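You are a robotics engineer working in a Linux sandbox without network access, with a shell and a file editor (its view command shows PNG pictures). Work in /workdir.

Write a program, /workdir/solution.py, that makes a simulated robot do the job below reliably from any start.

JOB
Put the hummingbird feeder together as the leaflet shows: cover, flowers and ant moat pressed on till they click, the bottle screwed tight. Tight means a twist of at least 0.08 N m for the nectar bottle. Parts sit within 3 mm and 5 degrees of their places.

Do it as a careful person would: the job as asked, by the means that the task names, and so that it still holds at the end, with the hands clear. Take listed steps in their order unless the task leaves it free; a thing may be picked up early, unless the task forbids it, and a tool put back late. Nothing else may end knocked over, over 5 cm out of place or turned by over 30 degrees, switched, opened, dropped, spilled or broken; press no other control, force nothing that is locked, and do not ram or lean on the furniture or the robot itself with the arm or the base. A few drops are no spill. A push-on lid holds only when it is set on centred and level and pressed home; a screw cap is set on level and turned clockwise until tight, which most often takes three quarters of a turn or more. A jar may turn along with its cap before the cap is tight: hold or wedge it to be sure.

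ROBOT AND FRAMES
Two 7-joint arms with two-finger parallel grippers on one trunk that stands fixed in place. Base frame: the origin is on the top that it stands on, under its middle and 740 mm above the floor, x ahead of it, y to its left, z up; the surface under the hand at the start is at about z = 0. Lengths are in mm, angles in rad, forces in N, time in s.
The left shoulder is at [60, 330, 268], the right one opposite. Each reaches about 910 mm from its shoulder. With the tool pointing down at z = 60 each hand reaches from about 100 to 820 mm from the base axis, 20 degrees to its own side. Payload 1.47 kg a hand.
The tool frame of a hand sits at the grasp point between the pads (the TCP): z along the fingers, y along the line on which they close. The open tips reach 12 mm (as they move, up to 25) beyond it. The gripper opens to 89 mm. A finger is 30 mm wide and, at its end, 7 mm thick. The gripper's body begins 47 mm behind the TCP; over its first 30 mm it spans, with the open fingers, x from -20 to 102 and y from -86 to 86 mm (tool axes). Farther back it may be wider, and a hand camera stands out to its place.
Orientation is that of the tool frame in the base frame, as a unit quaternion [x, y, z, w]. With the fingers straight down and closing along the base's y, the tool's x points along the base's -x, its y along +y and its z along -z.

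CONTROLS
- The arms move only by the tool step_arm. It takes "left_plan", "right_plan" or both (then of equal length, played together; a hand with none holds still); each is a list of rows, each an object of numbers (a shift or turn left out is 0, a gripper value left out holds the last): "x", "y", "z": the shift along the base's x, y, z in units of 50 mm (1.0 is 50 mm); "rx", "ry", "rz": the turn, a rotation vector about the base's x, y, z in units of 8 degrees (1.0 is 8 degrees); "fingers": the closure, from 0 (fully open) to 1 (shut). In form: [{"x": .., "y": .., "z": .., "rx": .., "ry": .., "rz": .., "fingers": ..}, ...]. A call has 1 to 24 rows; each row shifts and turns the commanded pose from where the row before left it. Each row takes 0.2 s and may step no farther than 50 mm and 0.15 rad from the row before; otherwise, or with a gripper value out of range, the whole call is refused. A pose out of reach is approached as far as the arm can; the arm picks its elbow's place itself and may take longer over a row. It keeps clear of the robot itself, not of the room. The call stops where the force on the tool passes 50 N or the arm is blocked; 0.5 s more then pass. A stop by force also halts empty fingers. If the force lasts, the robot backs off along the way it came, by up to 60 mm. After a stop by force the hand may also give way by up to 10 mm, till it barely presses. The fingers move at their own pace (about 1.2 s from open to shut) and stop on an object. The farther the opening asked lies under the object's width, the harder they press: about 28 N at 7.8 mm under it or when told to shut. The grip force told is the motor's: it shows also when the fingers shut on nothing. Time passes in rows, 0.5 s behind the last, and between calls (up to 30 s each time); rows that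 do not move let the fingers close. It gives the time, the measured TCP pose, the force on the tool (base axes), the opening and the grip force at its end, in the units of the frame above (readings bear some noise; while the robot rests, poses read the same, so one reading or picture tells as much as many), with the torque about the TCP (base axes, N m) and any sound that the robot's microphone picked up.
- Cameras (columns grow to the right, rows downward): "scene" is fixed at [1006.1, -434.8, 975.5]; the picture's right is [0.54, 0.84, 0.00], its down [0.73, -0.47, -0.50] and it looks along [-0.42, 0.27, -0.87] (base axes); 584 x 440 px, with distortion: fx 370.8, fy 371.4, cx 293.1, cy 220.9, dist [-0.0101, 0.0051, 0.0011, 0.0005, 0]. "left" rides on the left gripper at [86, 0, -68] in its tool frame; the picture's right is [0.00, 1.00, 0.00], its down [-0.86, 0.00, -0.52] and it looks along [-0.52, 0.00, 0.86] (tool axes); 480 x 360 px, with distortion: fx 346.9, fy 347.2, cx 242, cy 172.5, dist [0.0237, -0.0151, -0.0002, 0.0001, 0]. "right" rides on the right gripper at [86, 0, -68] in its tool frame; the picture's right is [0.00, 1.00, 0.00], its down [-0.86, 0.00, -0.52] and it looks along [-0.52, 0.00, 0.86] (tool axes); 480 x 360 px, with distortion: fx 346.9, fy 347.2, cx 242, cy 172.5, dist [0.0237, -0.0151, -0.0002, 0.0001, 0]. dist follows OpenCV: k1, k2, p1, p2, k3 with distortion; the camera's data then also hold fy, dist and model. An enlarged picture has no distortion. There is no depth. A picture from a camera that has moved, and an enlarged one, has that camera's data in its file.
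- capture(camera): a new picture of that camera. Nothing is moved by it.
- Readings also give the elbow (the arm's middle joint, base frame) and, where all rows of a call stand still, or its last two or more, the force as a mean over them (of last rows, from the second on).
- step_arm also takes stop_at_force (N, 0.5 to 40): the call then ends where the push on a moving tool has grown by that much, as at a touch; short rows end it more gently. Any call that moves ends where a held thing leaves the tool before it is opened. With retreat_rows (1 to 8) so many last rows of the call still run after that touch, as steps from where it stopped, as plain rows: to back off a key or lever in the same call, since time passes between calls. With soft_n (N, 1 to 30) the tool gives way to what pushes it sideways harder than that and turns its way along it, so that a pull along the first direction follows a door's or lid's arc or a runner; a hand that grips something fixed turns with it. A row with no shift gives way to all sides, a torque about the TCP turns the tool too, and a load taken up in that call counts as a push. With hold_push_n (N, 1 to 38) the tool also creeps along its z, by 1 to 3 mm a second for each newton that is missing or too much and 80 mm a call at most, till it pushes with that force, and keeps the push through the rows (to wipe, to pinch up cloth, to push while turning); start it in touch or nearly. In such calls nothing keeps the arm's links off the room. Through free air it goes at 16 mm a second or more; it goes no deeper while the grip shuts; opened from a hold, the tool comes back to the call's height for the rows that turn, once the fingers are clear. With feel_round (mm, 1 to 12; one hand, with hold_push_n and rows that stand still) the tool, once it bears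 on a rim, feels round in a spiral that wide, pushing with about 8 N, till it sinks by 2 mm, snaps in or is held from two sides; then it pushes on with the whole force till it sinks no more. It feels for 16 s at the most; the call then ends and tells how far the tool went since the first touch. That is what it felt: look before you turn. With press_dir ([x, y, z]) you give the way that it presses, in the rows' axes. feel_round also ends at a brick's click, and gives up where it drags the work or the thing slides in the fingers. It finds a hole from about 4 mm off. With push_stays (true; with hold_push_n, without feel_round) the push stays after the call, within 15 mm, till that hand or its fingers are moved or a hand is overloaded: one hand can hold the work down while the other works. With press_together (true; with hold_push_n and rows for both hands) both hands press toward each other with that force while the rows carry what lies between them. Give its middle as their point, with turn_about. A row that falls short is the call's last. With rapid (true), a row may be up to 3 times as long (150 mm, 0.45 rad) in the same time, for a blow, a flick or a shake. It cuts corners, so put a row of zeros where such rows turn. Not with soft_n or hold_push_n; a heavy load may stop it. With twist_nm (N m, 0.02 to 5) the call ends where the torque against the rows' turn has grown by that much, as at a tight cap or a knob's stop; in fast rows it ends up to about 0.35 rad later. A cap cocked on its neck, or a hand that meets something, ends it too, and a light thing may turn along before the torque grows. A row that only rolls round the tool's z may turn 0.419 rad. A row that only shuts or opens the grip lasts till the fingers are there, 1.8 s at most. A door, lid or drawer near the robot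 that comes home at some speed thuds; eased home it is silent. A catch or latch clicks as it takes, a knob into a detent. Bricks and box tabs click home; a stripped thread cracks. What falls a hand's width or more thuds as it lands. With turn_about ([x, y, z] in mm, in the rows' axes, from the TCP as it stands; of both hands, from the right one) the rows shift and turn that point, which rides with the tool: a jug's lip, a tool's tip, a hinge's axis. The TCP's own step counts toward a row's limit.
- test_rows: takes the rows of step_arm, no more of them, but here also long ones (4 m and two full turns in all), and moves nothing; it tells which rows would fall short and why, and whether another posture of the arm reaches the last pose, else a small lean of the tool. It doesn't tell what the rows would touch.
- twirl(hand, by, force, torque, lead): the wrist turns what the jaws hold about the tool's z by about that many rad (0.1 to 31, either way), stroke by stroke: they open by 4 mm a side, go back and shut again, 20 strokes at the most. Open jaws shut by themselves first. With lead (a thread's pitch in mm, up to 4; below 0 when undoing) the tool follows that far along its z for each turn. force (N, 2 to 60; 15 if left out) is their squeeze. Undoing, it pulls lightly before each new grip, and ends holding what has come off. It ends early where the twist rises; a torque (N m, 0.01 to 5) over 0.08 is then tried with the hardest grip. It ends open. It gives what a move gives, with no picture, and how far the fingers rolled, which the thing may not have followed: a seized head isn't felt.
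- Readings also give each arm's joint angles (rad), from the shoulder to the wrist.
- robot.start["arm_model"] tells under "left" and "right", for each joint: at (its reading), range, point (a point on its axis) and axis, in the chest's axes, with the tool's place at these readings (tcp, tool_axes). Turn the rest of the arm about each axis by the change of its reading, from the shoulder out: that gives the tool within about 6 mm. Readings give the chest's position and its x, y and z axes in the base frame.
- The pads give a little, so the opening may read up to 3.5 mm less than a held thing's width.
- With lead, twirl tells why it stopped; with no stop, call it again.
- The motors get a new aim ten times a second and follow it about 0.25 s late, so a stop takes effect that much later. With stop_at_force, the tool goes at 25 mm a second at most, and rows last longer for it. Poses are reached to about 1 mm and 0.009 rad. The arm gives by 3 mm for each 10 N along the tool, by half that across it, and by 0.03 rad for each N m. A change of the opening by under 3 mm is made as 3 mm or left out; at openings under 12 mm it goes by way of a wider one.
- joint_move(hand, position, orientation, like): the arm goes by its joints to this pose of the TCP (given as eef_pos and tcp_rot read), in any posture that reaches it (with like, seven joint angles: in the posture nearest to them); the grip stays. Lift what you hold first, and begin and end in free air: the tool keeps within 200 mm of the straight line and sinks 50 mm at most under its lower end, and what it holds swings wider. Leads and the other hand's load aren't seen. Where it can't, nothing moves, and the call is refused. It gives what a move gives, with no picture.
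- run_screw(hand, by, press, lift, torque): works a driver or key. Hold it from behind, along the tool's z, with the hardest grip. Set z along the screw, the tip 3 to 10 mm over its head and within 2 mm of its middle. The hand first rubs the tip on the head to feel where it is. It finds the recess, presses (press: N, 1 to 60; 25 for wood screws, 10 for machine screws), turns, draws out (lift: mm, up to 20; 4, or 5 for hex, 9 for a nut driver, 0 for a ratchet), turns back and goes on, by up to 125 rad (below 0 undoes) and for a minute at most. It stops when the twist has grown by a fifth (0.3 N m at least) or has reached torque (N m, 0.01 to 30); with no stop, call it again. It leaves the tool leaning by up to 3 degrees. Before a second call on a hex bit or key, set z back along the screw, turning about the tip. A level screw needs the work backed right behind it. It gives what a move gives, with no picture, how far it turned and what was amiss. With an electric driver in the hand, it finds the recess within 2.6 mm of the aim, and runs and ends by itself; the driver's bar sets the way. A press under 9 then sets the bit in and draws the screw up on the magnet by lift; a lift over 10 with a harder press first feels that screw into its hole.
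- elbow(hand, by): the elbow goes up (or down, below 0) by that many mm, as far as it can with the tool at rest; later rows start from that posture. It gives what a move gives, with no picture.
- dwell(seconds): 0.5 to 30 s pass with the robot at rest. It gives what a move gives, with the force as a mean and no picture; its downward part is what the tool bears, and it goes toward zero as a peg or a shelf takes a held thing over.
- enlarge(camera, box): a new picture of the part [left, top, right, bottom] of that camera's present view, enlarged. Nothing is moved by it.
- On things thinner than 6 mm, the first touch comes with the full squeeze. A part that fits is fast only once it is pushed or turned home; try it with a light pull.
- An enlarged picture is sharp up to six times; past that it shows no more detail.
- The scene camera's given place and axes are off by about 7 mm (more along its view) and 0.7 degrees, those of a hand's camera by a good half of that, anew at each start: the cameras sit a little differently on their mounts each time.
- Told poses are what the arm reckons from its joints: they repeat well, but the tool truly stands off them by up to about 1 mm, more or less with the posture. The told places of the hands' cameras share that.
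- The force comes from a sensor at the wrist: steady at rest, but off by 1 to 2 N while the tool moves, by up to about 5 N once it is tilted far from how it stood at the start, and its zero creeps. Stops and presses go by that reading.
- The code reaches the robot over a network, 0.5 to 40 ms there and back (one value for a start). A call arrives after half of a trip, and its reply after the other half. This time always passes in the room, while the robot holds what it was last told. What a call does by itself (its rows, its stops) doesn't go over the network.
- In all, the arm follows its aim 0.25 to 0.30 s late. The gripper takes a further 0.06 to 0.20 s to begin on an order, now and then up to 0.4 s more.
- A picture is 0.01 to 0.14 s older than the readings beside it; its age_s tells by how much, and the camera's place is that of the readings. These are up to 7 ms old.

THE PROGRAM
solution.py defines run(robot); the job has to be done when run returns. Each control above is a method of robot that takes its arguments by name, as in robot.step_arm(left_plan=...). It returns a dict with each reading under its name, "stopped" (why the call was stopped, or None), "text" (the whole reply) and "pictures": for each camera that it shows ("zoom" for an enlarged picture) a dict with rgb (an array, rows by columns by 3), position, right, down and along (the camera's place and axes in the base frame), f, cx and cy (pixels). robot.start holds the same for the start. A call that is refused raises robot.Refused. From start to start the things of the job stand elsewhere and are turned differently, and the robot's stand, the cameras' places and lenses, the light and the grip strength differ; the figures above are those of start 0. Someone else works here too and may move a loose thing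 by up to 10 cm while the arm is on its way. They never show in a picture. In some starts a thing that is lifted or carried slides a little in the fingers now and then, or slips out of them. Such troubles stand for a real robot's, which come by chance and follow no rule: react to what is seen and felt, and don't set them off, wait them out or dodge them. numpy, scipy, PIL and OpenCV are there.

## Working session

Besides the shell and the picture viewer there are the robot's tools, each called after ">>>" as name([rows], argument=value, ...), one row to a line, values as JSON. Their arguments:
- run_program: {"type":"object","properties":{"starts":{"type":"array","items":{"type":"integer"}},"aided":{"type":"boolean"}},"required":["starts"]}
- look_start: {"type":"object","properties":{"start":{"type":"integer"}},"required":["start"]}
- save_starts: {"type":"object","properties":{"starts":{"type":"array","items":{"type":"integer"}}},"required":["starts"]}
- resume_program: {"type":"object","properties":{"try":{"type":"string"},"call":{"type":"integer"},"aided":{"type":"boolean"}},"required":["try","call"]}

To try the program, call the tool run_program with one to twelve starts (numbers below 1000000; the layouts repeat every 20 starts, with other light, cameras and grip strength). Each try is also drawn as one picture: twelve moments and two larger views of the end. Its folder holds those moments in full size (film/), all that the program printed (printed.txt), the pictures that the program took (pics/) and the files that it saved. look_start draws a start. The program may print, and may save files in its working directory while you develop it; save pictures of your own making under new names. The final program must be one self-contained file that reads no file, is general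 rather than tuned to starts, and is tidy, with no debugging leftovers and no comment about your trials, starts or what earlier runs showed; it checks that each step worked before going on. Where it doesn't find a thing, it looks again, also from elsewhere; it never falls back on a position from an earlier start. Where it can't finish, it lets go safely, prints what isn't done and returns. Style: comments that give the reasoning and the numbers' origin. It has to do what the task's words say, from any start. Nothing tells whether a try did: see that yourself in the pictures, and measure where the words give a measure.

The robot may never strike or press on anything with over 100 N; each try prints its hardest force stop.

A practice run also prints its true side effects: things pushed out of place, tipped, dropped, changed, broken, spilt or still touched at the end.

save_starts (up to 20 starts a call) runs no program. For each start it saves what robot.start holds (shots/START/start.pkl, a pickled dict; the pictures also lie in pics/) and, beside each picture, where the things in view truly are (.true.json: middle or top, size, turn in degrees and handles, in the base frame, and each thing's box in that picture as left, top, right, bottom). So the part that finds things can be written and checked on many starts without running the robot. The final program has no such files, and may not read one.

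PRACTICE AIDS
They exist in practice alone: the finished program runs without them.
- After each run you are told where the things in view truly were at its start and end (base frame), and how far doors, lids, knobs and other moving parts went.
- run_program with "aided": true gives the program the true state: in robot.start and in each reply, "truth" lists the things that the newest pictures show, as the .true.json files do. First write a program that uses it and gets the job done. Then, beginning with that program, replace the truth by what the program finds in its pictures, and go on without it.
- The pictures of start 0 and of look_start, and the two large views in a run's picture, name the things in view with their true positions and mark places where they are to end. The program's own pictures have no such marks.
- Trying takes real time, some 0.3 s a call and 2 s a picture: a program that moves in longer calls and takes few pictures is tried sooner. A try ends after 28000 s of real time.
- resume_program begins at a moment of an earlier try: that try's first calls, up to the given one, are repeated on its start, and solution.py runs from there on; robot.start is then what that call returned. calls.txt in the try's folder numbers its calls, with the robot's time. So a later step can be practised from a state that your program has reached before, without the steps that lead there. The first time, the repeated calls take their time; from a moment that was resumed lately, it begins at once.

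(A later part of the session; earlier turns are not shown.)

```bash
cd /workdir; cat > dev/lg.sh <<'E'
#!/bin/bash
# lg.sh run from to [width]
awk -v a=$2 -v b=$3 '$1+0>=a && $1+0<=b' /workdir/runs/$1/log.txt | sed 's/  */ /g; s/\[ /[/g; s/STOP stopped.*hand): the force on the tool changed.*/TOUCH/; s/ Tz [-0-9.]*//; s/array//' | cut -c1-${4:-140}
E
chmod +x dev/lg.sh; dev/lg.sh 017_start9 118 256
```

```text
119.0 #108 fingers<pick<bring l [301.9 544.2 101. ] tilt 2 F [-0.3 0. 0.1] w 25.2 q7 2.32 
121.3 #109 leg<reach<pick l [298.9 556.3 92.4] tilt 0 F [-0.3 0.1 0.1] w 25.2 q7 1.00 
121.3 SEE confirm flower v40 [298.7 555.4 12.3] tilt 0.0 low -0.1 share 0.93 err [-1.3 -0.6 -0.7] tilt 0 
122.2 #111 line<pick<bring l [299.2 555.4 83.8] tilt 0 F [-0.3 0.2 0.3] w 25.2 q7 0.98 
124.6 #112 feel<pick<bring l [298.4 554.9 37.8] tilt 0 F [-0.4 -0.1 0.1] w 25.2 q7 0.98 
125.8 #113 fingers<pick<bring l [298.3 554.9 37.7] tilt 0 F [-0.4 0.2 0. ] w 13.9 q7 1.00 
127.0 #114 line<lift<pick l [298.5 555.3 93. ] tilt 0 F [-0.1 -0.1 -0.3] w 13.9 q7 1.00 
127.0 HAND flower v41 d [0.6 0.1 0. ] [0.1 -0.1 -0.6] share 0.99 err [-1.1 -0.1 -0.3] tilt 1 
129.8 #116 leg<reach<carry l [269.7 330.1 557.8] tilt 0 F [0. 0.1 0. ] w 13.6 q7 2.10 
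131.9 #117 leg<reach<carry l [455.4 -117.4 116.5] tilt 0 F [0. 0.1 0.1] w 13.6 q7 1.50 
131.9 HAND flower v42 d [-0. -0.5 -7.7] [-0.1 6.8 -1. ] share 0.75 err [0.6 0.3 9.3] tilt 0 
131.9 SEE track cover v43 [416.3 -135.7 44.8] tilt 0.0 low 29.8 share 0.98 err [0.3 0.3 -0.2] tilt 0 
133.0 #120 line<lower<insert l [455. -120. 97.6] tilt 6 F [0.1 0.5 0. ] w 13.6 q7 1.41 
133.8 #121 line<lower<insert l [454. -120.4 87.9] tilt 7 F [-0.4 0.1 0.5] w 13.6 q7 1.39 
134.8 dwell [0.1, 0.3, 0.1] [-0.2, 0.0, -0.2]
135.9 #123 feel<lower<insert l [453.7 -120.9 87.4] tilt 7 F [-0.4 0.2 0.4] w 13.6 q7 1.39 TOUCH
136.6 #124 line<lower<insert l [453.1 -120.1 95. ] tilt 7 F [-0.4 -0.1 0. ] w 13.6 q7 1.39 
137.7 dwell [-0.4, 0.0, 0.1] [-0.1, 0.0, -0.2]
138.4 #126 line<lower<insert l [454.3 -120.7 108.8] tilt 6 F [-0.3 -0.1 -0.6] w 13.6 q7 1.41 
138.4 HAND flower v44 d [8.9 -0.2 -1.8] [-0.3 3.8 -0.3] share 0.59 err [-6.5 -7.3 10.7] tilt 5 
138.4 SEE track cover v45 [416.4 -135. 44.8] tilt 0.0 low 29.7 share 0.99 err [-0.6 0. -0.2] tilt 0 
139.7 #129 line<lower<insert l [459.4 -113.2 97.5] tilt 11 F [-0.4 0. 0. ] w 13.6 q7 1.35 
140.4 #130 line<lower<insert l [460.3 -113.8 94.2] tilt 11 F [-1.9 2. 9.4] w 13.6 q7 1.36 
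141.5 dwell [-1.9, 2.0, 9.1] [0.0, -0.1, -0.3]
142.4 #132 feel<lower<insert l [460.8 -113.1 94.4] tilt 11 F [-0.6 0.5 1.3] w 13.6 q7 1.36 TOUCH
143.3 #133 line<lower<insert l [459.4 -113.4 102.1] tilt 11 F [-0.2 -0.2 0. ] w 13.6 q7 1.36 
144.4 dwell [-0.2, 0.2, 0.0] [0.0, -0.1, -0.3]
145.2 #135 feel<lower<insert l [461. -112.8 94.7] tilt 11 F [-0.1 0.3 0.3] w 13.6 q7 1.36 
146.2 #136 push<press<click_in l [463.3 -114.1 93.9] tilt 11 F [-1.5 2.6 11.1] w 13.6 q7 1.35 12 
147.2 #137 push<press<click_in l [464.9 -114. 94.1] tilt 11 F [-0.8 4.4 16.3] w 13.6 q7 1.35 19 
148.1 #138 push<press<click_in l [467.5 -114.9 91.3] tilt 11 F [2.1 3. 18.8] w 13.6 q7 1.34 26 
149.1 #139 push<press<click_in l [464.3 -114.3 77.1] tilt 11 F [0.3 2.8 23.6] w 13.6 q7 1.35 32 
150.1 #140 push<press<click_in l [463.1 -113.4 77.1] tilt 11 F [1.2 -0.2 3.6] w 13.6 q7 1.35 1.5 
151.2 #141 fingers<release<click_in l [461.2 -112.8 74.2] tilt 10 F [0. -0.1 0.1] w 24.5 q7 1.35 
152.2 #142 line<release<click_in l [455.5 -120.3 130.3] tilt 10 F [0. 0.1 -0.3] w 24.5 q7 1.35 
153.5 #143 fingers<come_above<tamp l [455.7 -120.4 130.6] tilt 10 F [0. 0.2 0. ] w 0.0 q7 1.35 
154.5 #144 leg<reach<come_above l [455.2 -118. 130.2] tilt 0 F [-0.3 0.2 -0.3] w 0.0 q7 1.25 
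154.5 SEE track cover v46 [415.7 -135.4 45. ] tilt 0.0 low 30.0 share 0.21 err [16.7 11.6 0. ] tilt 0 LOW
157.3 #146 leg<reach<aim l [444.6 -151. 180.9] tilt 1 F [-0.1 0. -0.3] w 0.0 q7 -0.38 
157.3 SEE identify cover v47 [398. -146.8 45.1] tilt 0.0 low 30.1 share 0.97 err [-1. 0.2 0.1] tilt 0 
157.3 PRINT the flowers: the feeder was not where it had been
158.6 #148 fingers<come_above<tamp l [444.6 -151. 180.5] tilt 1 F [-0.1 0. -0.1] w 0.0 q7 -0.37 
159.5 #149 leg<reach<come_above l [439.3 -135.2 131.2] tilt 0 F [0.1 0.5 0.5] w 0.0 q7 -0.36 
159.5 SEE track cover v48 [398.8 -146.3 44.8] tilt 0.0 low 29.8 share 0.97 err [-0.2 0.7 -0.2] tilt 0 
160.4 #151 line<come_above<tamp l [439.7 -133.2 120.2] tilt 0 F [-0.4 -0.1 0.3] w 0.0 q7 -0.36 
162.1 #152 feel<tamp<click_in l [440.1 -133.9 90.4] tilt 0 F [-0.2 0. -0.1] w 0.0 q7 -0.36 
163.2 #153 line<tamp<click_in l [439.9 -134.5 125.5] tilt 0 F [-0.2 0.4 -0.1] w 0.0 q7 -0.37 
163.2 PRINT the flowers: the flower does not click
167.0 #154 leg<reach<aim l [269.9 330.6 558.4] tilt 0 F [0.1 -0.1 0. ] w 0.0 q7 2.10 
169.7 #155 leg<reach<aim l [201.2 571.6 96.2] tilt 13 F [-0.4 -0.3 0. ] w 0.0 q7 0.36 
169.7 SEE identify flower v49 [173.4 563.1 12.2] tilt 0.0 low -0.1 share 1.00 err [-0.6 -0.9 -0.8] tilt 0 
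169.7 PLAN flower ('left', 'grip 1', ([386.5, -105.2, 45. ]), 0.0, True) cpu 0.3
172.0 #157 fingers<pick<bring l [201.6 571.5 96.5] tilt 13 F [-0.4 -0.1 0.2] w 24.8 q7 0.36 
172.9 #158 leg<reach<pick l [185.5 571.3 94.2] tilt 14 F [-0.1 -0.2 0.3] w 24.8 q7 0.33 
172.9 SEE confirm flower v50 [173.2 562.9 12.3] tilt 0.0 low -0.1 share 1.00 err [-0.8 -1.1 -0.7] tilt 0 
173.8 #160 line<pick<bring l [183.6 569.8 84.8] tilt 14 F [-0.4 0.1 -0.1] w 24.8 q7 0.32 
176.2 #161 feel<pick<bring l [174.4 563.5 40.6] tilt 14 F [-0.2 -0.2 0.5] w 24.8 q7 0.29 
177.5 #162 fingers<pick<bring l [174.4 563.5 40.6] tilt 14 F [-0.2 -0.1 0.3] w 13.6 q7 0.30 
178.5 #163 line<lift<pick l [174.4 563.9 96.5] tilt 14 F [0. 0.3 -0.1] w 13.6 q7 0.33 
178.5 HAND flower v51 d [0.5 -0. 0. ] [-0. -0.1 -0.2] share 0.99 err [-0.6 -0.8 0.1] tilt 0 
181.7 #165 leg<reach<carry l [269.6 329.6 557.9] tilt 0 F [0. -0.1 0.2] w 13.6 q7 2.11 
184.7 #166 leg<reach<carry l [385.9 -106.2 119.7] tilt 14 F [-0.2 0. 0.1] w 13.6 q7 0.19 
184.7 HAND flower v52 d [0.2 -0.1 0. ] [0. -0.3 -0.9] share 0.87 err [-0.5 0.8 -0.7] tilt 0 
184.7 SEE track cover v53 [398.2 -146.6 44.9] tilt 0.1 low 29.8 share 1.00 err [-0.8 0.4 -0.1] tilt 0 
186.1 #169 line<lower<insert l [387.4 -106.2 107.3] tilt 14 F [-0.4 0.5 -0.2] w 13.6 q7 0.20 
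186.8 #170 line<lower<insert l [386.2 -106.7 100.4] tilt 14 F [-0.3 -0.1 0.5] w 13.6 q7 0.19 
187.9 dwell [-0.1, 0.0, 0.2] [-0.3, -0.1, -0.2]
189.3 #172 feel<lower<insert l [386.3 -106.3 86.7] tilt 14 F [0. -0.3 0.7] w 13.6 q7 0.19 TOUCH
190.3 #173 push<press<click_in l [387.2 -107.3 85.5] tilt 14 F [-1.8 2.9 11.2] w 13.6 q7 0.19 12 heard: snap
191.2 #174 push<press<click_in l [387. -107. 85.7] tilt 14 F [0.8 -0.6 2.7] w 13.6 q7 0.19 1.5 
192.4 #175 fingers<release<click_in l [386.3 -106. 84.6] tilt 14 F [0.2 0.5 1. ] w 24.5 q7 0.19 
193.4 #176 line<release<click_in l [391.7 -119.7 139. ] tilt 14 F [0. 0.1 -0.2] w 24.5 q7 0.19 
195.9 #177 leg<reach<aim l [454.4 289.4 247.4] tilt 21 F [-0.1 -0.2 0.4] w 24.5 q7 0.34 
197.6 #178 leg<reach<aim l [197.2 480.9 86.8] tilt 27 F [-0.1 0. 0.4] w 24.5 q7 0.38 
197.6 SEE identify flower v54 [147. 485.3 12.4] tilt 0.0 low 0.0 share 1.00 err [-1. -0.7 -0.6] tilt 0 
197.6 PLAN flower ('left', 'grip 3', ([357.1, -158.8, 45. ]), 0.0, True) cpu 0.3
200.2 #180 fingers<pick<bring l [197.4 482. 87.2] tilt 27 F [-0.3 0. 0.4] w 24.5 q7 0.38 
201.3 #181 leg<reach<pick l [171.4 501.5 90.1] tilt 29 F [-0.3 0.1 0.2] w 24.5 q7 0.18 
201.3 SEE confirm flower v55 [147.3 485. 12.3] tilt 0.0 low -0.0 share 0.99 err [-0.7 -1. -0.7] tilt 0 
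202.3 #183 line<pick<bring l [168.4 497.2 82.4] tilt 29 F [-0.2 0. 0.4] w 24.5 q7 0.17 
204.6 #184 feel<pick<bring l [150. 487.1 42.2] tilt 29 F [-0.1 0.1 0.1] w 24.5 q7 0.16 
206.0 #185 fingers<pick<bring l [150. 487.2 42.2] tilt 29 F [0. 0.2 0. ] w 13.9 q7 0.16 
207.0 #186 line<lift<pick l [149.7 487.7 97.5] tilt 29 F [-0.3 -0.1 -0.2] w 13.9 q7 0.19 
207.0 HAND flower v56 d [0. 0. -0.3] [0. -0.5 -0.1] share 0.92 err [-0.8 -0.4 -0.1] tilt 0 
209.6 #188 leg<reach<carry l [437. 302.9 348. ] tilt 21 F [-0.1 0. 0.2] w 13.9 q7 -0.48 
212.0 #189 leg<reach<carry l [360.7 -157.4 122. ] tilt 28 F [0.3 0. 0.3] w 13.9 q7 -1.01 
212.0 HAND flower v57 d [-0.2 0.3 -0.3] [-0.1 0.5 1. ] share 0.72 err [0.1 -0.1 -0.5] tilt 2 
212.0 SEE track cover v58 [396.7 -148.2 45.1] tilt 0.0 low 30.1 share 1.00 err [0.7 -0.2 0.1] tilt 0 
213.9 #192 line<lower<insert l [358.1 -160. 107.6] tilt 29 F [-0.1 0. 0.3] w 13.9 q7 -1.00 
214.7 #193 line<lower<insert l [359.5 -160.3 101.1] tilt 29 F [0. -0.1 0.5] w 13.9 q7 -0.99 
215.7 dwell [0.1, -0.2, 0.6] [-0.4, 0.0, -0.3]
217.2 #195 feel<lower<insert l [359.5 -160.4 88. ] tilt 29 F [-0.1 -0.2 1.3] w 13.6 q7 -0.99 TOUCH
218.2 #196 push<press<click_in l [359.8 -161.6 86.6] tilt 29 F [-1.6 0.7 8.8] w 13.6 q7 -0.98 12 heard: snap
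219.1 #197 push<press<click_in l [359.8 -160.6 86.8] tilt 29 F [-0.4 -1.1 2.7] w 13.6 q7 -0.98 1.5 
220.3 #198 fingers<release<click_in l [360.2 -160.1 86. ] tilt 29 F [0.2 0.7 1.8] w 24.5 q7 -0.98 
221.4 #199 line<release<click_in l [384.5 -150.9 135.2] tilt 29 F [0.1 -0.1 0.4] w 24.5 q7 -1.00 
223.2 #200 leg<reach<aim l [469.2 210.1 367.9] tilt 18 F [0. 0. 0.3] w 24.5 q7 -0.65 
225.3 #201 leg<reach<aim l [289.7 439.9 108.8] tilt 13 F [-0.2 -0.1 -0.3] w 24.5 q7 -0.06 
225.3 SEE identify flower v59 [266.4 423.3 24.3] tilt 0.0 low 12.0 share 1.00 err [-0.6 -0.7 -0.7] tilt 0 
225.3 PLAN flower ('left', 'grip 1', ([410.1, -188.9, 45. ]), 0.0, True) cpu 0.2
227.3 #203 fingers<pick<bring l [290.4 439.7 108.9] tilt 13 F [-0.2 -0.1 0.1] w 24.5 q7 -0.06 
228.2 #204 leg<reach<pick l [279.9 430. 106.3] tilt 14 F [-0.4 0.2 0.4] w 24.5 q7 -0.04 
228.2 SEE confirm flower v60 [266.1 423.2 24.4] tilt 0.1 low 12.0 share 1.00 err [-0.9 -0.8 -0.6] tilt 0 
229.1 #206 line<pick<bring l [276.7 429.1 97.1] tilt 14 F [0. 0.1 0.7] w 24.5 q7 -0.04 
231.5 #207 feel<pick<bring l [267. 423.5 53. ] tilt 14 F [-0.4 0.2 0.3] w 24.5 q7 -0.03 
232.9 #208 fingers<pick<bring l [267.8 424.2 53. ] tilt 14 F [-0.1 0. 0.3] w 13.6 q7 -0.03 
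233.9 #209 line<lift<pick l [267.7 424.1 108.8] tilt 14 F [-0.3 -0.2 0. ] w 13.6 q7 -0.04 
233.9 HAND flower v61 d [0.5 0. -0.1] [0. -0.2 -0.6] share 0.87 err [-0.3 -0.9 0.4] tilt 1 
237.7 #211 leg<reach<carry l [410.3 -188.2 230.2] tilt 14 F [-0.1 0.3 0. ] w 13.6 q7 -2.43 
238.8 #212 leg<reach<carry l [409.5 -188.4 120.3] tilt 14 F [-0.2 0.2 -0.3] w 13.6 q7 -2.36 
238.8 HAND flower v62 d [0.6 -0. -0.1] [0. 0.1 -0.7] share 0.87 err [0.5 -0.5 -0.3] tilt 1 
238.8 SEE track cover v63 [399.1 -151.4 45. ] tilt 0.1 low 29.9 share 0.99 err [0.1 -0.4 -0. ] tilt 0 
239.9 #215 line<lower<insert l [414.6 -190. 107.7] tilt 15 F [0. -0.4 0.2] w 13.6 q7 -2.33 
240.7 #216 line<lower<insert l [413.5 -189.7 99.4] tilt 14 F [-0.1 -0.1 0. ] w 13.6 q7 -2.34 
241.8 dwell [-0.1, -0.1, 0.2] [-0.1, -0.2, 0.0]
243.2 #218 feel<lower<insert l [414.4 -190.5 87.2] tilt 14 F [-0.5 0.2 1.3] w 13.6 q7 -2.33 TOUCH
244.2 #219 push<press<click_in l [415.1 -191.7 86.8] tilt 15 F [-1.6 2. 9.3] w 13.6 q7 -2.33 12 
245.1 #220 push<press<click_in l [415.7 -193.5 85.8] tilt 15 F [-2.9 1.9 15.3] w 13.6 q7 -2.32 19 heard: snap
246.1 #221 push<press<click_in l [414.7 -191.4 85.5] tilt 15 F [0.3 -0.5 3.9] w 13.6 q7 -2.32 1.5 
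247.2 #222 fingers<release<click_in l [415.3 -191. 84.4] tilt 14 F [0.7 -0.2 3.6] w 24.5 q7 -2.33 
248.4 #223 line<release<click_in l [413.7 -175.9 136.6] tilt 15 F [0. 0.1 0.2] w 24.5 q7 -2.33 
249.6 #224 leg<reach<aim l [440.6 -128.6 148.2] tilt 1 F [-0.2 0. 0. ] w 24.5 q7 -2.46 
249.6 SEE identify flower v64 [410. -185.7 55.4] tilt 0.0 low 43.0 share 0.01 err [-0. 7.3 -2.6] tilt 0 LOW
251.5 #226 leg<reach<aim l [415.4 -122.4 180.1] tilt 1 F [0. -0.1 -0.1] w 24.5 q7 -1.97 
251.5 SEE identify cover v65 [395.4 -152.5 45. ] tilt 0.0 low 29.9 share 0.93 err [0.4 -0.5 -0. ] tilt 0 
253.6 #228 leg<reach<aim l [538.7 -77.6 277.3] tilt 1 F [-0.1 0.2 -0.2] w 24.5 q7 -1.25 
253.6 SPOT flower [525.9 -76.1 12.3] v66
255.4 #230 leg<reach<aim l [509.3 -75.5 99.7] tilt 16 F [-0.5 0.5 0.2] w 24.5 q7 -1.02 
255.4 SEE identify flower v67 [523.4 -75.5 11.4] tilt 123.4 low -0.4 share 0.90 err [-0.6 0.5 0.4] tilt 124 
255.4 PLAN flower None cpu 0.3
255.4 PLAN flower None cpu 0.4
255.4 PRINT the flowers: no hand can take the flower where it lies
```

```bash
cd /workdir && wc -l src/*.py exp/dev.py && ls runs | tail -30
```

```text
    89 src/10_base.py
   296 src/20_arm.py
   132 src/30_view.py
   114 src/32_shapes.py
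   104 src/33_kinds.py
   125 src/34_fit.py
   244 src/36_find.py
   238 src/40_rig.py
   314 src/50_table.py
   483 src/60_job.py
    91 exp/dev.py
  2230 total
009_start4
009_start44
009_start64
009_start84
010_start4
011_start4
012_start4
013_start4
014_start4
015_start4
016_start0
016_start1
016_start2
016_start3
016_start4
016_start5
016_start6
016_start7
017_start10
017_start11
017_start12
017_start13
017_start14
017_start15
017_start16
017_start17
017_start18
017_start19
017_start8
017_start9
```

```bash
cd /workdir && cat src/60_job.py
```

```text
# ---------------------------------------------------------------- the job

LIFT = 55.0
HOVER = 25.0  # how far over the feeder a part waits while both are measured
PRESSES = 12, 19, 26, 32, 38  # N, rising so that no part gets more than it needs to click
TRIES = 8


@dataclass
class Held:
    part: Part
    hand: str
    grip: Grip
    pose: tuple  # the part's, in the tool frame
    width: float  # what the jaws read when they had shut on it
    origin: tuple  # the tool's pose then

    def __post_init__(self):
        self.gripped = self.pose  # kept till it slides, so that small errors of sight don't add up


@dataclass
class Target:
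    """Somewhere to put a part: a seat in the feeder, or else a place on the table."""
    place: np.ndarray
    tilt: float = 0.0  # None for as it lay
    cost: float = 0.0
    seat: np.ndarray = None


def pick_ways(part, grip):
    """Ways in to the part and up with it, and their costs: the jaws had best close level."""
    grasps = [compose(part.pose, pose) for pose in grip.poses]
    ways = [[drawn_back(grasp, part.kind.back), grasp, shifted(grasp, LIFT * Z)] for grasp in grasps]
    return ways, np.array([1.5 * abs(grasp[1][2, 1]) for grasp in grasps])


def put_rotations(held, tilt):
    """The rotations in which a held part can be put down at a tilt, or without one as it lay."""
    if tilt is None:
        return [turn(yaw * Z) @ held.origin[1] @ held.pose[1] for yaw in around(16)]
    axis = held.pose[1][:, 2]
    across = unit(np.cross(Y, axis))
    jaws_level = np.c_[across, np.cross(axis, across), axis].T @ held.pose[1]
    return [rotation @ jaws_level for each in {tilt, -tilt} for rotation in leaning(each, around(16))]


def put_ways(held, targets):
    """Ways down to the targets with a held part and back without it, and their costs."""
    kind, gripper, ways, costs = held.part.kind, hand_balls(held.grip.opening), [], []
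    for target in targets:
        for rotation in put_rotations(held, target.tilt):
            lying = kind.shape.standing(rotation, target.place, target.place[2])
            tool = compose(lying, invert(held.pose))
            # Where the fingers would meet the table first, the part drops the last few mm.
            lowest = (tool[0][2] + gripper[:, :3] @ tool[1][2] - gripper[:, 3]).min()
            drop = np.clip(1.5 - lowest, 0, 6)
            tool = shifted(tool, drop * Z)
            ways.append([shifted(tool, (kind.entry + HOVER) * Z), tool, drawn_back(tool, kind.back)])
            # A part whose top leans toward the robot is the easier to take again.
            lean = rotation[:, 2] * (1, 1, 0)
            costs.append(target.cost + 0.1 * drop + 0.5 * (length(lean) + lean @ unit(target.place)))
    return ways, np.array(costs)


class Job:
    """The steps of the leaflet. Each is a method that says whether it is done, and is called again
    till it is, so that after any mishap the work goes on from what is then seen."""

    def __init__(self, robot):
        self.rig = Rig(robot)
        self.table = Table(self.rig)
        self.held = None
        self.home = set()  # the parts that have clicked or are tight

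    def run(self):
        table = self.table
        steps = [('finding the parts', self.find_parts, 1),
                 ('the ring', self.lay_ring, 1),
                 ('the cover', lambda: self.click_in([table.cover]), 1),
                 ('the flowers', lambda: self.click_in(table.flowers), 3),
                 ('the bottle', self.screw_in, 1),
                 ('the ant moat', lambda: self.click_in([table.moat]), 1)]
        while steps and self.persist(*steps[0]):
            del steps[0]
        self.persist('clearing the hands', self.clear_hands, 1)
        print('Not done: ' + ', '.join(step[0] for step in steps) if steps else 'The feeder is assembled.')

    def persist(self, name, step, patience):
        mishap = False
        for _ in range(TRIES * patience):
            try:
                if mishap:
                    self.recover()
                    mishap = False
                if step():
                    return True
            except (Failed, self.rig.robot.Refused) as why:
                print(f'{name}: {why}')
                mishap = True
        return False

    # ------------------------------------------------------------ the steps

    def find_parts(self):
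        """Lifts both hands over the leaflet's height first, as its place is not known yet."""
        for hand in HANDS:
            pose = self.rig.pose(hand)
            if pose[0][2] < 325:
                self.rig.line(hand, shifted(pose, (330 - pose[0][2]) * Z))
        self.table.take_stock()
        return True

    def lay_ring(self):
        """Stands the basin where both hands can work on it, and lays the ring over it."""
        table = self.table
        basin, ring = table.basin, table.ring
        if basin not in table.mounted:
            table.locate(basin)
            here = basin.pose[0] * (1, 1, 0)
            site, cost = table.free_spot(basin, here, 120)
            if table.spot_costs(here[None], basin, 120, ring)[0] > cost + 1 and self.move(basin, site):
                return False
            table.frame = here, np.eye(3)
            table.mount(basin, np.zeros(3))
        table.locate(ring)
        # The ring gives no click. It is on when it is seen to lie level on the basin's flange.
        seat = table.seats(ring)[0]
        off = ring.pose[0] - table.place_of(seat)
        if abs(off[2]) < 2 and length(off[:2]) < 12 and tilt_of(ring.pose) < 0.03:
            table.mount(ring, seat)
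            table.note(ring, ring.pose, ring.view)
            return True
        if self.bring(ring):
            self.release()
            table.unmount(ring)
        return False

    def click_in(self, parts):
        """Gets one more of the parts home, and says whether that was the last."""
        table = self.table
        part = min((each for each in parts if each not in self.home),
                   key=lambda each: (each not in table.mounted, each.pose is None, each.tries))
        part.tries += 1
        if part not in table.mounted:
            table.locate(part)
            if not self.bring(part):
                return False
            self.press(self.held.hand, part)
            self.release()
        if not self.rig.clicked:
            self.tamp(part)
        self.settle(part)
        return self.home.issuperset(parts)

    def screw_in(self):
        """Stands the bottle in the cover's boss, takes it anew from above and turns it tight."""
        table = self.table
        if table.bottle not in table.mounted:
            table.locate(table.bottle)
            if not self.bring(table.bottle):
                return False
            self.release()
        self.screw(table.bottle)
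        self.settle(table.bottle)
        return True

    def clear_hands(self):
        self.recover()
        for hand in sorted(HANDS, key=lambda each: each in self.rig.parked):
            self.rig.park(hand)
        return True

    def settle(self, part):
        self.table.mount(part, self.table.mounted[part] * (1, 1, 0) + part.kind.seat * Z)
        self.home.add(part)

    # ------------------------------------------------------------ taking and putting down

    def pick_space(self, part, hand, grip, planning=False):
        at, rotation = part.pose
        snags = [(*(at + rotation @ (x, y, 0))[:2], radius, at[2] + top)
                 for x, y, radius, top in part.kind.snags]
        return self.rig.space(hand, grip.opening, part, np.reshape(snags, (-1, 4)), planning=planning)

    def plan(self, part, targets):
        """The hand, grip and target that cost least from taking a part to putting it, or None."""
        options = [(grip.cost + 0.4 * rank + part.misses.count((hand, grip)), hand, grip, target)
                   for rank, hand in enumerate(self.rig.free_hands(part.place))
                   for grip in part.kind.grips for target in targets
                   if grip.seats or target.seat is None]
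        best, least, picks = None, np.inf, {}
        for cost, hand, grip, target in sorted(options, key=lambda each: each[0] + each[3].cost):
            if cost + target.cost + 0.3 > least:
                break  # no later option can be much better
            if (hand, grip) not in picks:
                ways, costs = pick_ways(part, grip)
                space = self.pick_space(part, hand, grip, planning=True)
                costs = costs + space.postures(ways, least_gap=0.5)[0]
                picks[hand, grip] = costs.min(), Held(part, hand, grip, invert(grip.poses[costs.argmin()]),
                                                      grip.width, ways[costs.argmin()][1])
            taking, held = picks[hand, grip]
            if cost + target.cost + taking + 0.3 < least:
                ways, costs = put_ways(held, [target])
                space = self.rig.space(hand, grip.opening, part, planning=True)
                cost += taking + (space.postures(ways, least_gap=0.5)[0] + costs).min()
                if cost < least:
                    best, least = (hand, grip, target), cost
        return best

    def rests(self, part, place):
        return [Target(place, tilt, 3 * rank) for rank, tilt in enumerate((*part.kind.lay, None))]

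    def handy_spot(self, part, near):
        return self.table.free_spot(part, near, part.shape.size / 2 + 45)[0]

    def bring(self, part):
        """Takes a part into its seat and keeps hold of it there. If no grip allows that, it is only
        laid down more handily, and the answer is False."""
        table = self.table
        plan = self.plan(part, [Target(table.place_of(seat), seat=seat) for seat in table.seats(part)])
        if plan is not None:
            self.pick(part, *plan[:2])
            self.insert(plan[2].seat)
        elif not self.move(part, self.handy_spot(part, part.place)):
            raise NoWay(f'no hand can take the {part.name} where it lies')
        return plan is not None

    def move(self, part, place):
        plan = self.plan(part, self.rests(part, place))
        if plan is not None:
            self.pick(part, *plan[:2])
            self.put_down(self.rests(part, place))
        return plan is not None

    def pick(self, part, hand, grip):
        rig, table = self.rig, self.table
        rig.use(hand)
        rig.fingers(hand, grip.opening)
        part.misses.append((hand, grip))  # if it is needed again, this grip did not do
        choice = rig.reach(hand, *pick_ways(part, grip), self.pick_space(part, hand, grip), 0.5)
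        if not table.confirm(part, hand):
            part.doubt('is no longer as it was')
        grasp = compose(part.pose, grip.poses[choice])
        rig.line(hand, drawn_back(grasp, part.kind.back - 10))
        if rig.feel(hand, grasp, 5) > 3:
            raise Failed(f'the fingers met something on their way to the {part.name}')
        rig.fingers(hand, 0)
        width = rig.width(hand)
        if not 0.6 * grip.width < width < grip.width + 4:
            rig.fingers(hand, grip.opening)
            raise Failed(f'the fingers missed the {part.name}')
        tool = rig.pose(hand)
        short = (grasp[0] - tool[0]) @ tool[1] * (1, 0, 1)  # along y the jaws have centred it
        self.held = Held(part, hand, grip, shifted(invert(grip.poses[choice]), short), width, tool)
        table.note(part, None)
        self.note_load()
        self.lift()
        self.look_in_hand()

    def lift(self):
        """Straight up, or from under an overhang first out sideways, just off the table."""
        rig, hand = self.rig, self.held.hand
        at, rotation = rig.pose(hand)
        space = rig.space(hand)
        shifts = np.array([reach * heading(way) for reach in (0, 40, 80, 120) for way in around(16)])
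        rotations = np.tile(rotation, (len(shifts), 1, 1))
        costs = np.linalg.norm(shifts, axis=1) / 10 + sum(
            weight * space.overlaps(at + share * shifts + up * Z, rotations)
            for weight, share, up in ((1, 1, LIFT), (0.3, 1, 10), (0.3, 0.6, 10), (0.3, 0.3, 10)))
        shift = shifts[costs.argmin()]
        if shift.any():
            for step in (10 * Z, 10 * Z + shift):
                rig.feel(hand, (at + step, rotation), 5)
            at = at + shift
        rig.line(hand, (at + LIFT * Z, rotation))
        self.check_hold()

    def holding(self):
        return self.rig.width(self.held.hand) > 0.7 * self.held.width

    def check_hold(self):
        if not self.holding():
            raise Failed(f'the {self.held.part.name} slipped out')

    def note_load(self):
        (at, rotation), balls = self.held.pose, self.held.part.shape.balls
        self.rig.load[self.held.hand] = np.c_[at + balls[:, :3] @ rotation.T, balls[:, 3]]

    def look_in_hand(self):
        """Measures the held part, which can slide and turn between the pads."""
        held, shape = self.held, self.held.part.shape
        middle = shape.middle(compose(self.rig.pose(held.hand), held.pose))
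        view = self.rig.close_up(held.hand, middle, shape.size + 20)
        pose, share = measure_held(shape, held.gripped, view)
        if share < 0.5:
            return held.part.doubt('is not in the fingers as it should be')
        held.pose = pose
        if length(pose[0] - held.gripped[0]) > 4:
            held.gripped = pose
        self.note_load()

    def carry(self, ways, costs):
        """Takes the held part to the top of the best of the ways, and returns that way's bottom."""
        held = self.held
        self.rig.use(held.hand)
        space = self.rig.space(held.hand, held.grip.opening, loaded=False)
        choice = self.rig.reach(held.hand, ways, costs, space, -1)
        self.check_hold()
        return ways[choice][1]

    def put_down(self, targets):
        """Sets the held part on the table, if need be back where it came from."""
        held = self.held
        try:
            goal = self.carry(*put_ways(held, targets))
        except NoWay:
            goal = self.carry([[shifted(held.origin, LIFT * Z), held.origin]], 0)
        self.rig.feel(held.hand, goal)
        self.release()

    def release(self):
        """Opens the fingers and draws back. A part that is not mounted is guessed to be below."""
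        rig, held = self.rig, self.held
        part, tool = held.part, rig.pose(held.hand)
        rig.fingers(held.hand, held.grip.opening)
        self.held, rig.load[held.hand] = None, NO_BALLS
        if part not in self.table.mounted:
            pose = compose(tool, held.pose)
            self.table.guess(part, part.shape.middle(pose), pose[1])
        rig.line(held.hand, drawn_back(tool, part.kind.back))

    def recover(self):
        """After a mishap: gets the hands out of tight places, and empty."""
        rig = self.rig
        if self.held and (not self.holding() or self.held.part in self.table.mounted):
            self.release()
        for hand in HANDS:
            pose = rig.pose(hand)
            if rig.space(hand, loaded=False).gaps(rig.joints(hand))[0] < 15 and pose[0][2] < 250:
                loaded = len(rig.load[hand])
                rig.feel(hand, shifted(pose, LIFT * Z) if loaded else drawn_back(pose, 70), 10)
        if self.held:
            spot = self.handy_spot(self.held.part, rig.pose(self.held.hand)[0])
            self.put_down(self.rests(self.held.part, spot))

    # ------------------------------------------------------------ joining

    def insert(self, seat):
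        """Lowers the held part into its seat, as far as it goes without force."""
        rig, table, held = self.rig, self.table, self.held
        part, hand, kind = held.part, held.hand, held.part.kind
        self.carry(*put_ways(held, [Target(table.place_of(seat))]))
        rig.clicked = False
        # The chamfers catch a part from 2 mm off; after two misses it is tried that far aside.
        for aside in (0 * X, 0 * X, 2.5 * X, -2.5 * X, 2.5 * Y, -2.5 * Y):
            self.look_in_hand()
            if not table.track(hand, held):
                table.locate(table.anchor)
                self.carry(*put_ways(held, [Target(table.place_of(seat))]))
                self.look_in_hand()
            rotation = rig.pose(hand)[1] @ held.pose[1]
            upright = swing(rotation[:, 2], Z) @ rotation
            if self.lower(compose((table.place_of(seat) + aside, upright), invert(held.pose))):
                if part is table.cover:
                    table.frame = table.frame[0], upright
                table.mount(part, seat + kind.loose * Z)
                return
        raise Failed(f'the {part.name} does not go in')

    def lower(self, goal):
        """One try at the seat. If the part stays on the rim, it is raised again."""
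        rig, hand, kind = self.rig, self.held.hand, self.held.part.kind
        for gap in (HOVER / 2, 5):  # the second move takes up what the first one missed by
            rig.line(hand, shifted(goal, (kind.entry + gap) * Z))
        weight = rig.weight(hand)
        rig.feel(hand, shifted(goal, -1 * Z))
        self.check_hold()
        stop = rig.pose(hand)
        if rig.clicked or stop[0][2] - goal[0][2] < min(kind.loose + 4, (kind.loose + kind.entry) / 2):
            return True
        rig.line(hand, shifted(stop, 8 * Z))
        if rig.weight(hand) > weight + 1:  # it has caught after all, and the feeder hangs on it
            rig.feel(hand, stop)
            return True
        rig.line(hand, shifted(goal, (kind.entry + HOVER) * Z))
        return False

    def press(self, hand, part):
        """Bears down till the part clicks or the fingers slide down it, then eases off."""
        rig = self.rig
        lowest = rig.pose(hand)[0][2] - part.kind.loose - 2
        for force in PRESSES:
            if rig.clicked or rig.pose(hand)[0][2] < lowest:
                break
            rig.push(hand, force)
        rig.push(hand, 1.5)

    def come_above(self, part, opening, height, rise):
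        """Brings a hand, fingers down, over a mounted part. Returns it and the pose in which the
        finger tips are at a height over the part's foot."""
        rig, table = self.rig, self.table

        def goal(rotation):
            return part.pose[0] + (height + tip_reach(opening)) * Z, rotation

        for hand in rig.free_hands(part.place):
            rig.use(hand)
            rig.fingers(hand, opening)
            poses = [goal(turn(yaw * Z) @ DOWN) for yaw in around(12)]
            try:
                choice = rig.reach(hand, [[shifted(pose, rise * Z), pose] for pose in poses],
                                   space=rig.space(hand, without=part), least_gap=-1)
            except NoWay:
                continue
            if not table.track(hand):
                table.locate(table.anchor)
                raise Failed('the feeder was not where it had been')
            rig.line(hand, shifted(goal(poses[choice][1]), (rise - 10) * Z))
            return hand, goal(poses[choice][1])
        raise NoWay(f'no hand gets over the {part.name}')

    def tamp(self, part):
        """Presses a part home with the finger tips on its top, where they cannot slide."""
        rig = self.rig
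        hand, goal = self.come_above(part, *part.kind.tamp, 35)
        rig.feel(hand, shifted(goal, -5 * Z))
        touch = rig.pose(hand)
        if abs(touch[0][2] - goal[0][2]) < 3.5:
            self.press(hand, part)
            if not rig.clicked:
                # Past hold_push_n's 38 N: the arm gives 1.6 N for each mm that it is sent too far.
                rig.feel(hand, shifted(touch, -3 * Z))
                rig.step(hand, [{'z': -2 / 50}] * 14)
        rig.line(hand, shifted(touch, 35 * Z))
        if not rig.clicked:
            self.table.unmount(part)
            raise Failed(f'the {part.name} does not click')

    def screw(self, bottle):
        """Turns the bottle clockwise in strokes of the wrist. The push keeps the thread in mesh and
        wedges the feeder on the table, which then holds about 0.2 N m against the turning."""
        rig = self.rig
        hand, goal = self.come_above(bottle, 72, 75, 70)
        standing = rig.feel(hand, goal) < 3
        first, last = rig.free_roll(hand, bottle)
        zero, turned, tight = rig.twist(hand), 0.0, False
        while standing and not tight and turned < 32:
            rig.roll(hand, first - rig.spin(hand), 0.41)
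            rig.fingers(hand, 0)
            standing = abs(rig.width(hand) - 54) < 3
            if standing:
                # Tight comes after about 13 rad. Far past that, the feeder must be turning along.
                push = 15 if turned < 19 else 21
                if rig.roll(hand, last - 0.9 - first, 0.21, hold_push_n=push, twist_nm=0.06):
                    tight = self.tighten(hand, push, zero)
                turned += max(rig.spin(hand) - first, 1)
                rig.push(hand, 1.5)
            rig.fingers(hand, 72)
        rig.line(hand, shifted(rig.pose(hand), 70 * Z))
        if not standing:
            self.table.unmount(bottle)
            raise Failed('the bottle does not stand in the cover')
        if not tight:
            raise Failed('the bottle does not get tight')

    def tighten(self, hand, push, zero):
        """Turns on in small steps, as a stop by twist gives a little back, till the twist is twice
        the 0.08 N m that is asked, or has stayed well over it."""
        over = 0
        for _ in range(8):
            self.rig.roll(hand, 0.1, 0.21, hold_push_n=push)
            twist = abs(self.rig.twist(hand) - zero)
            over = over + 1 if twist > 0.105 else 0
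            if twist > 0.155 or over == 4:
                return True
        return False


def run(robot):
    Job(robot).run()
```

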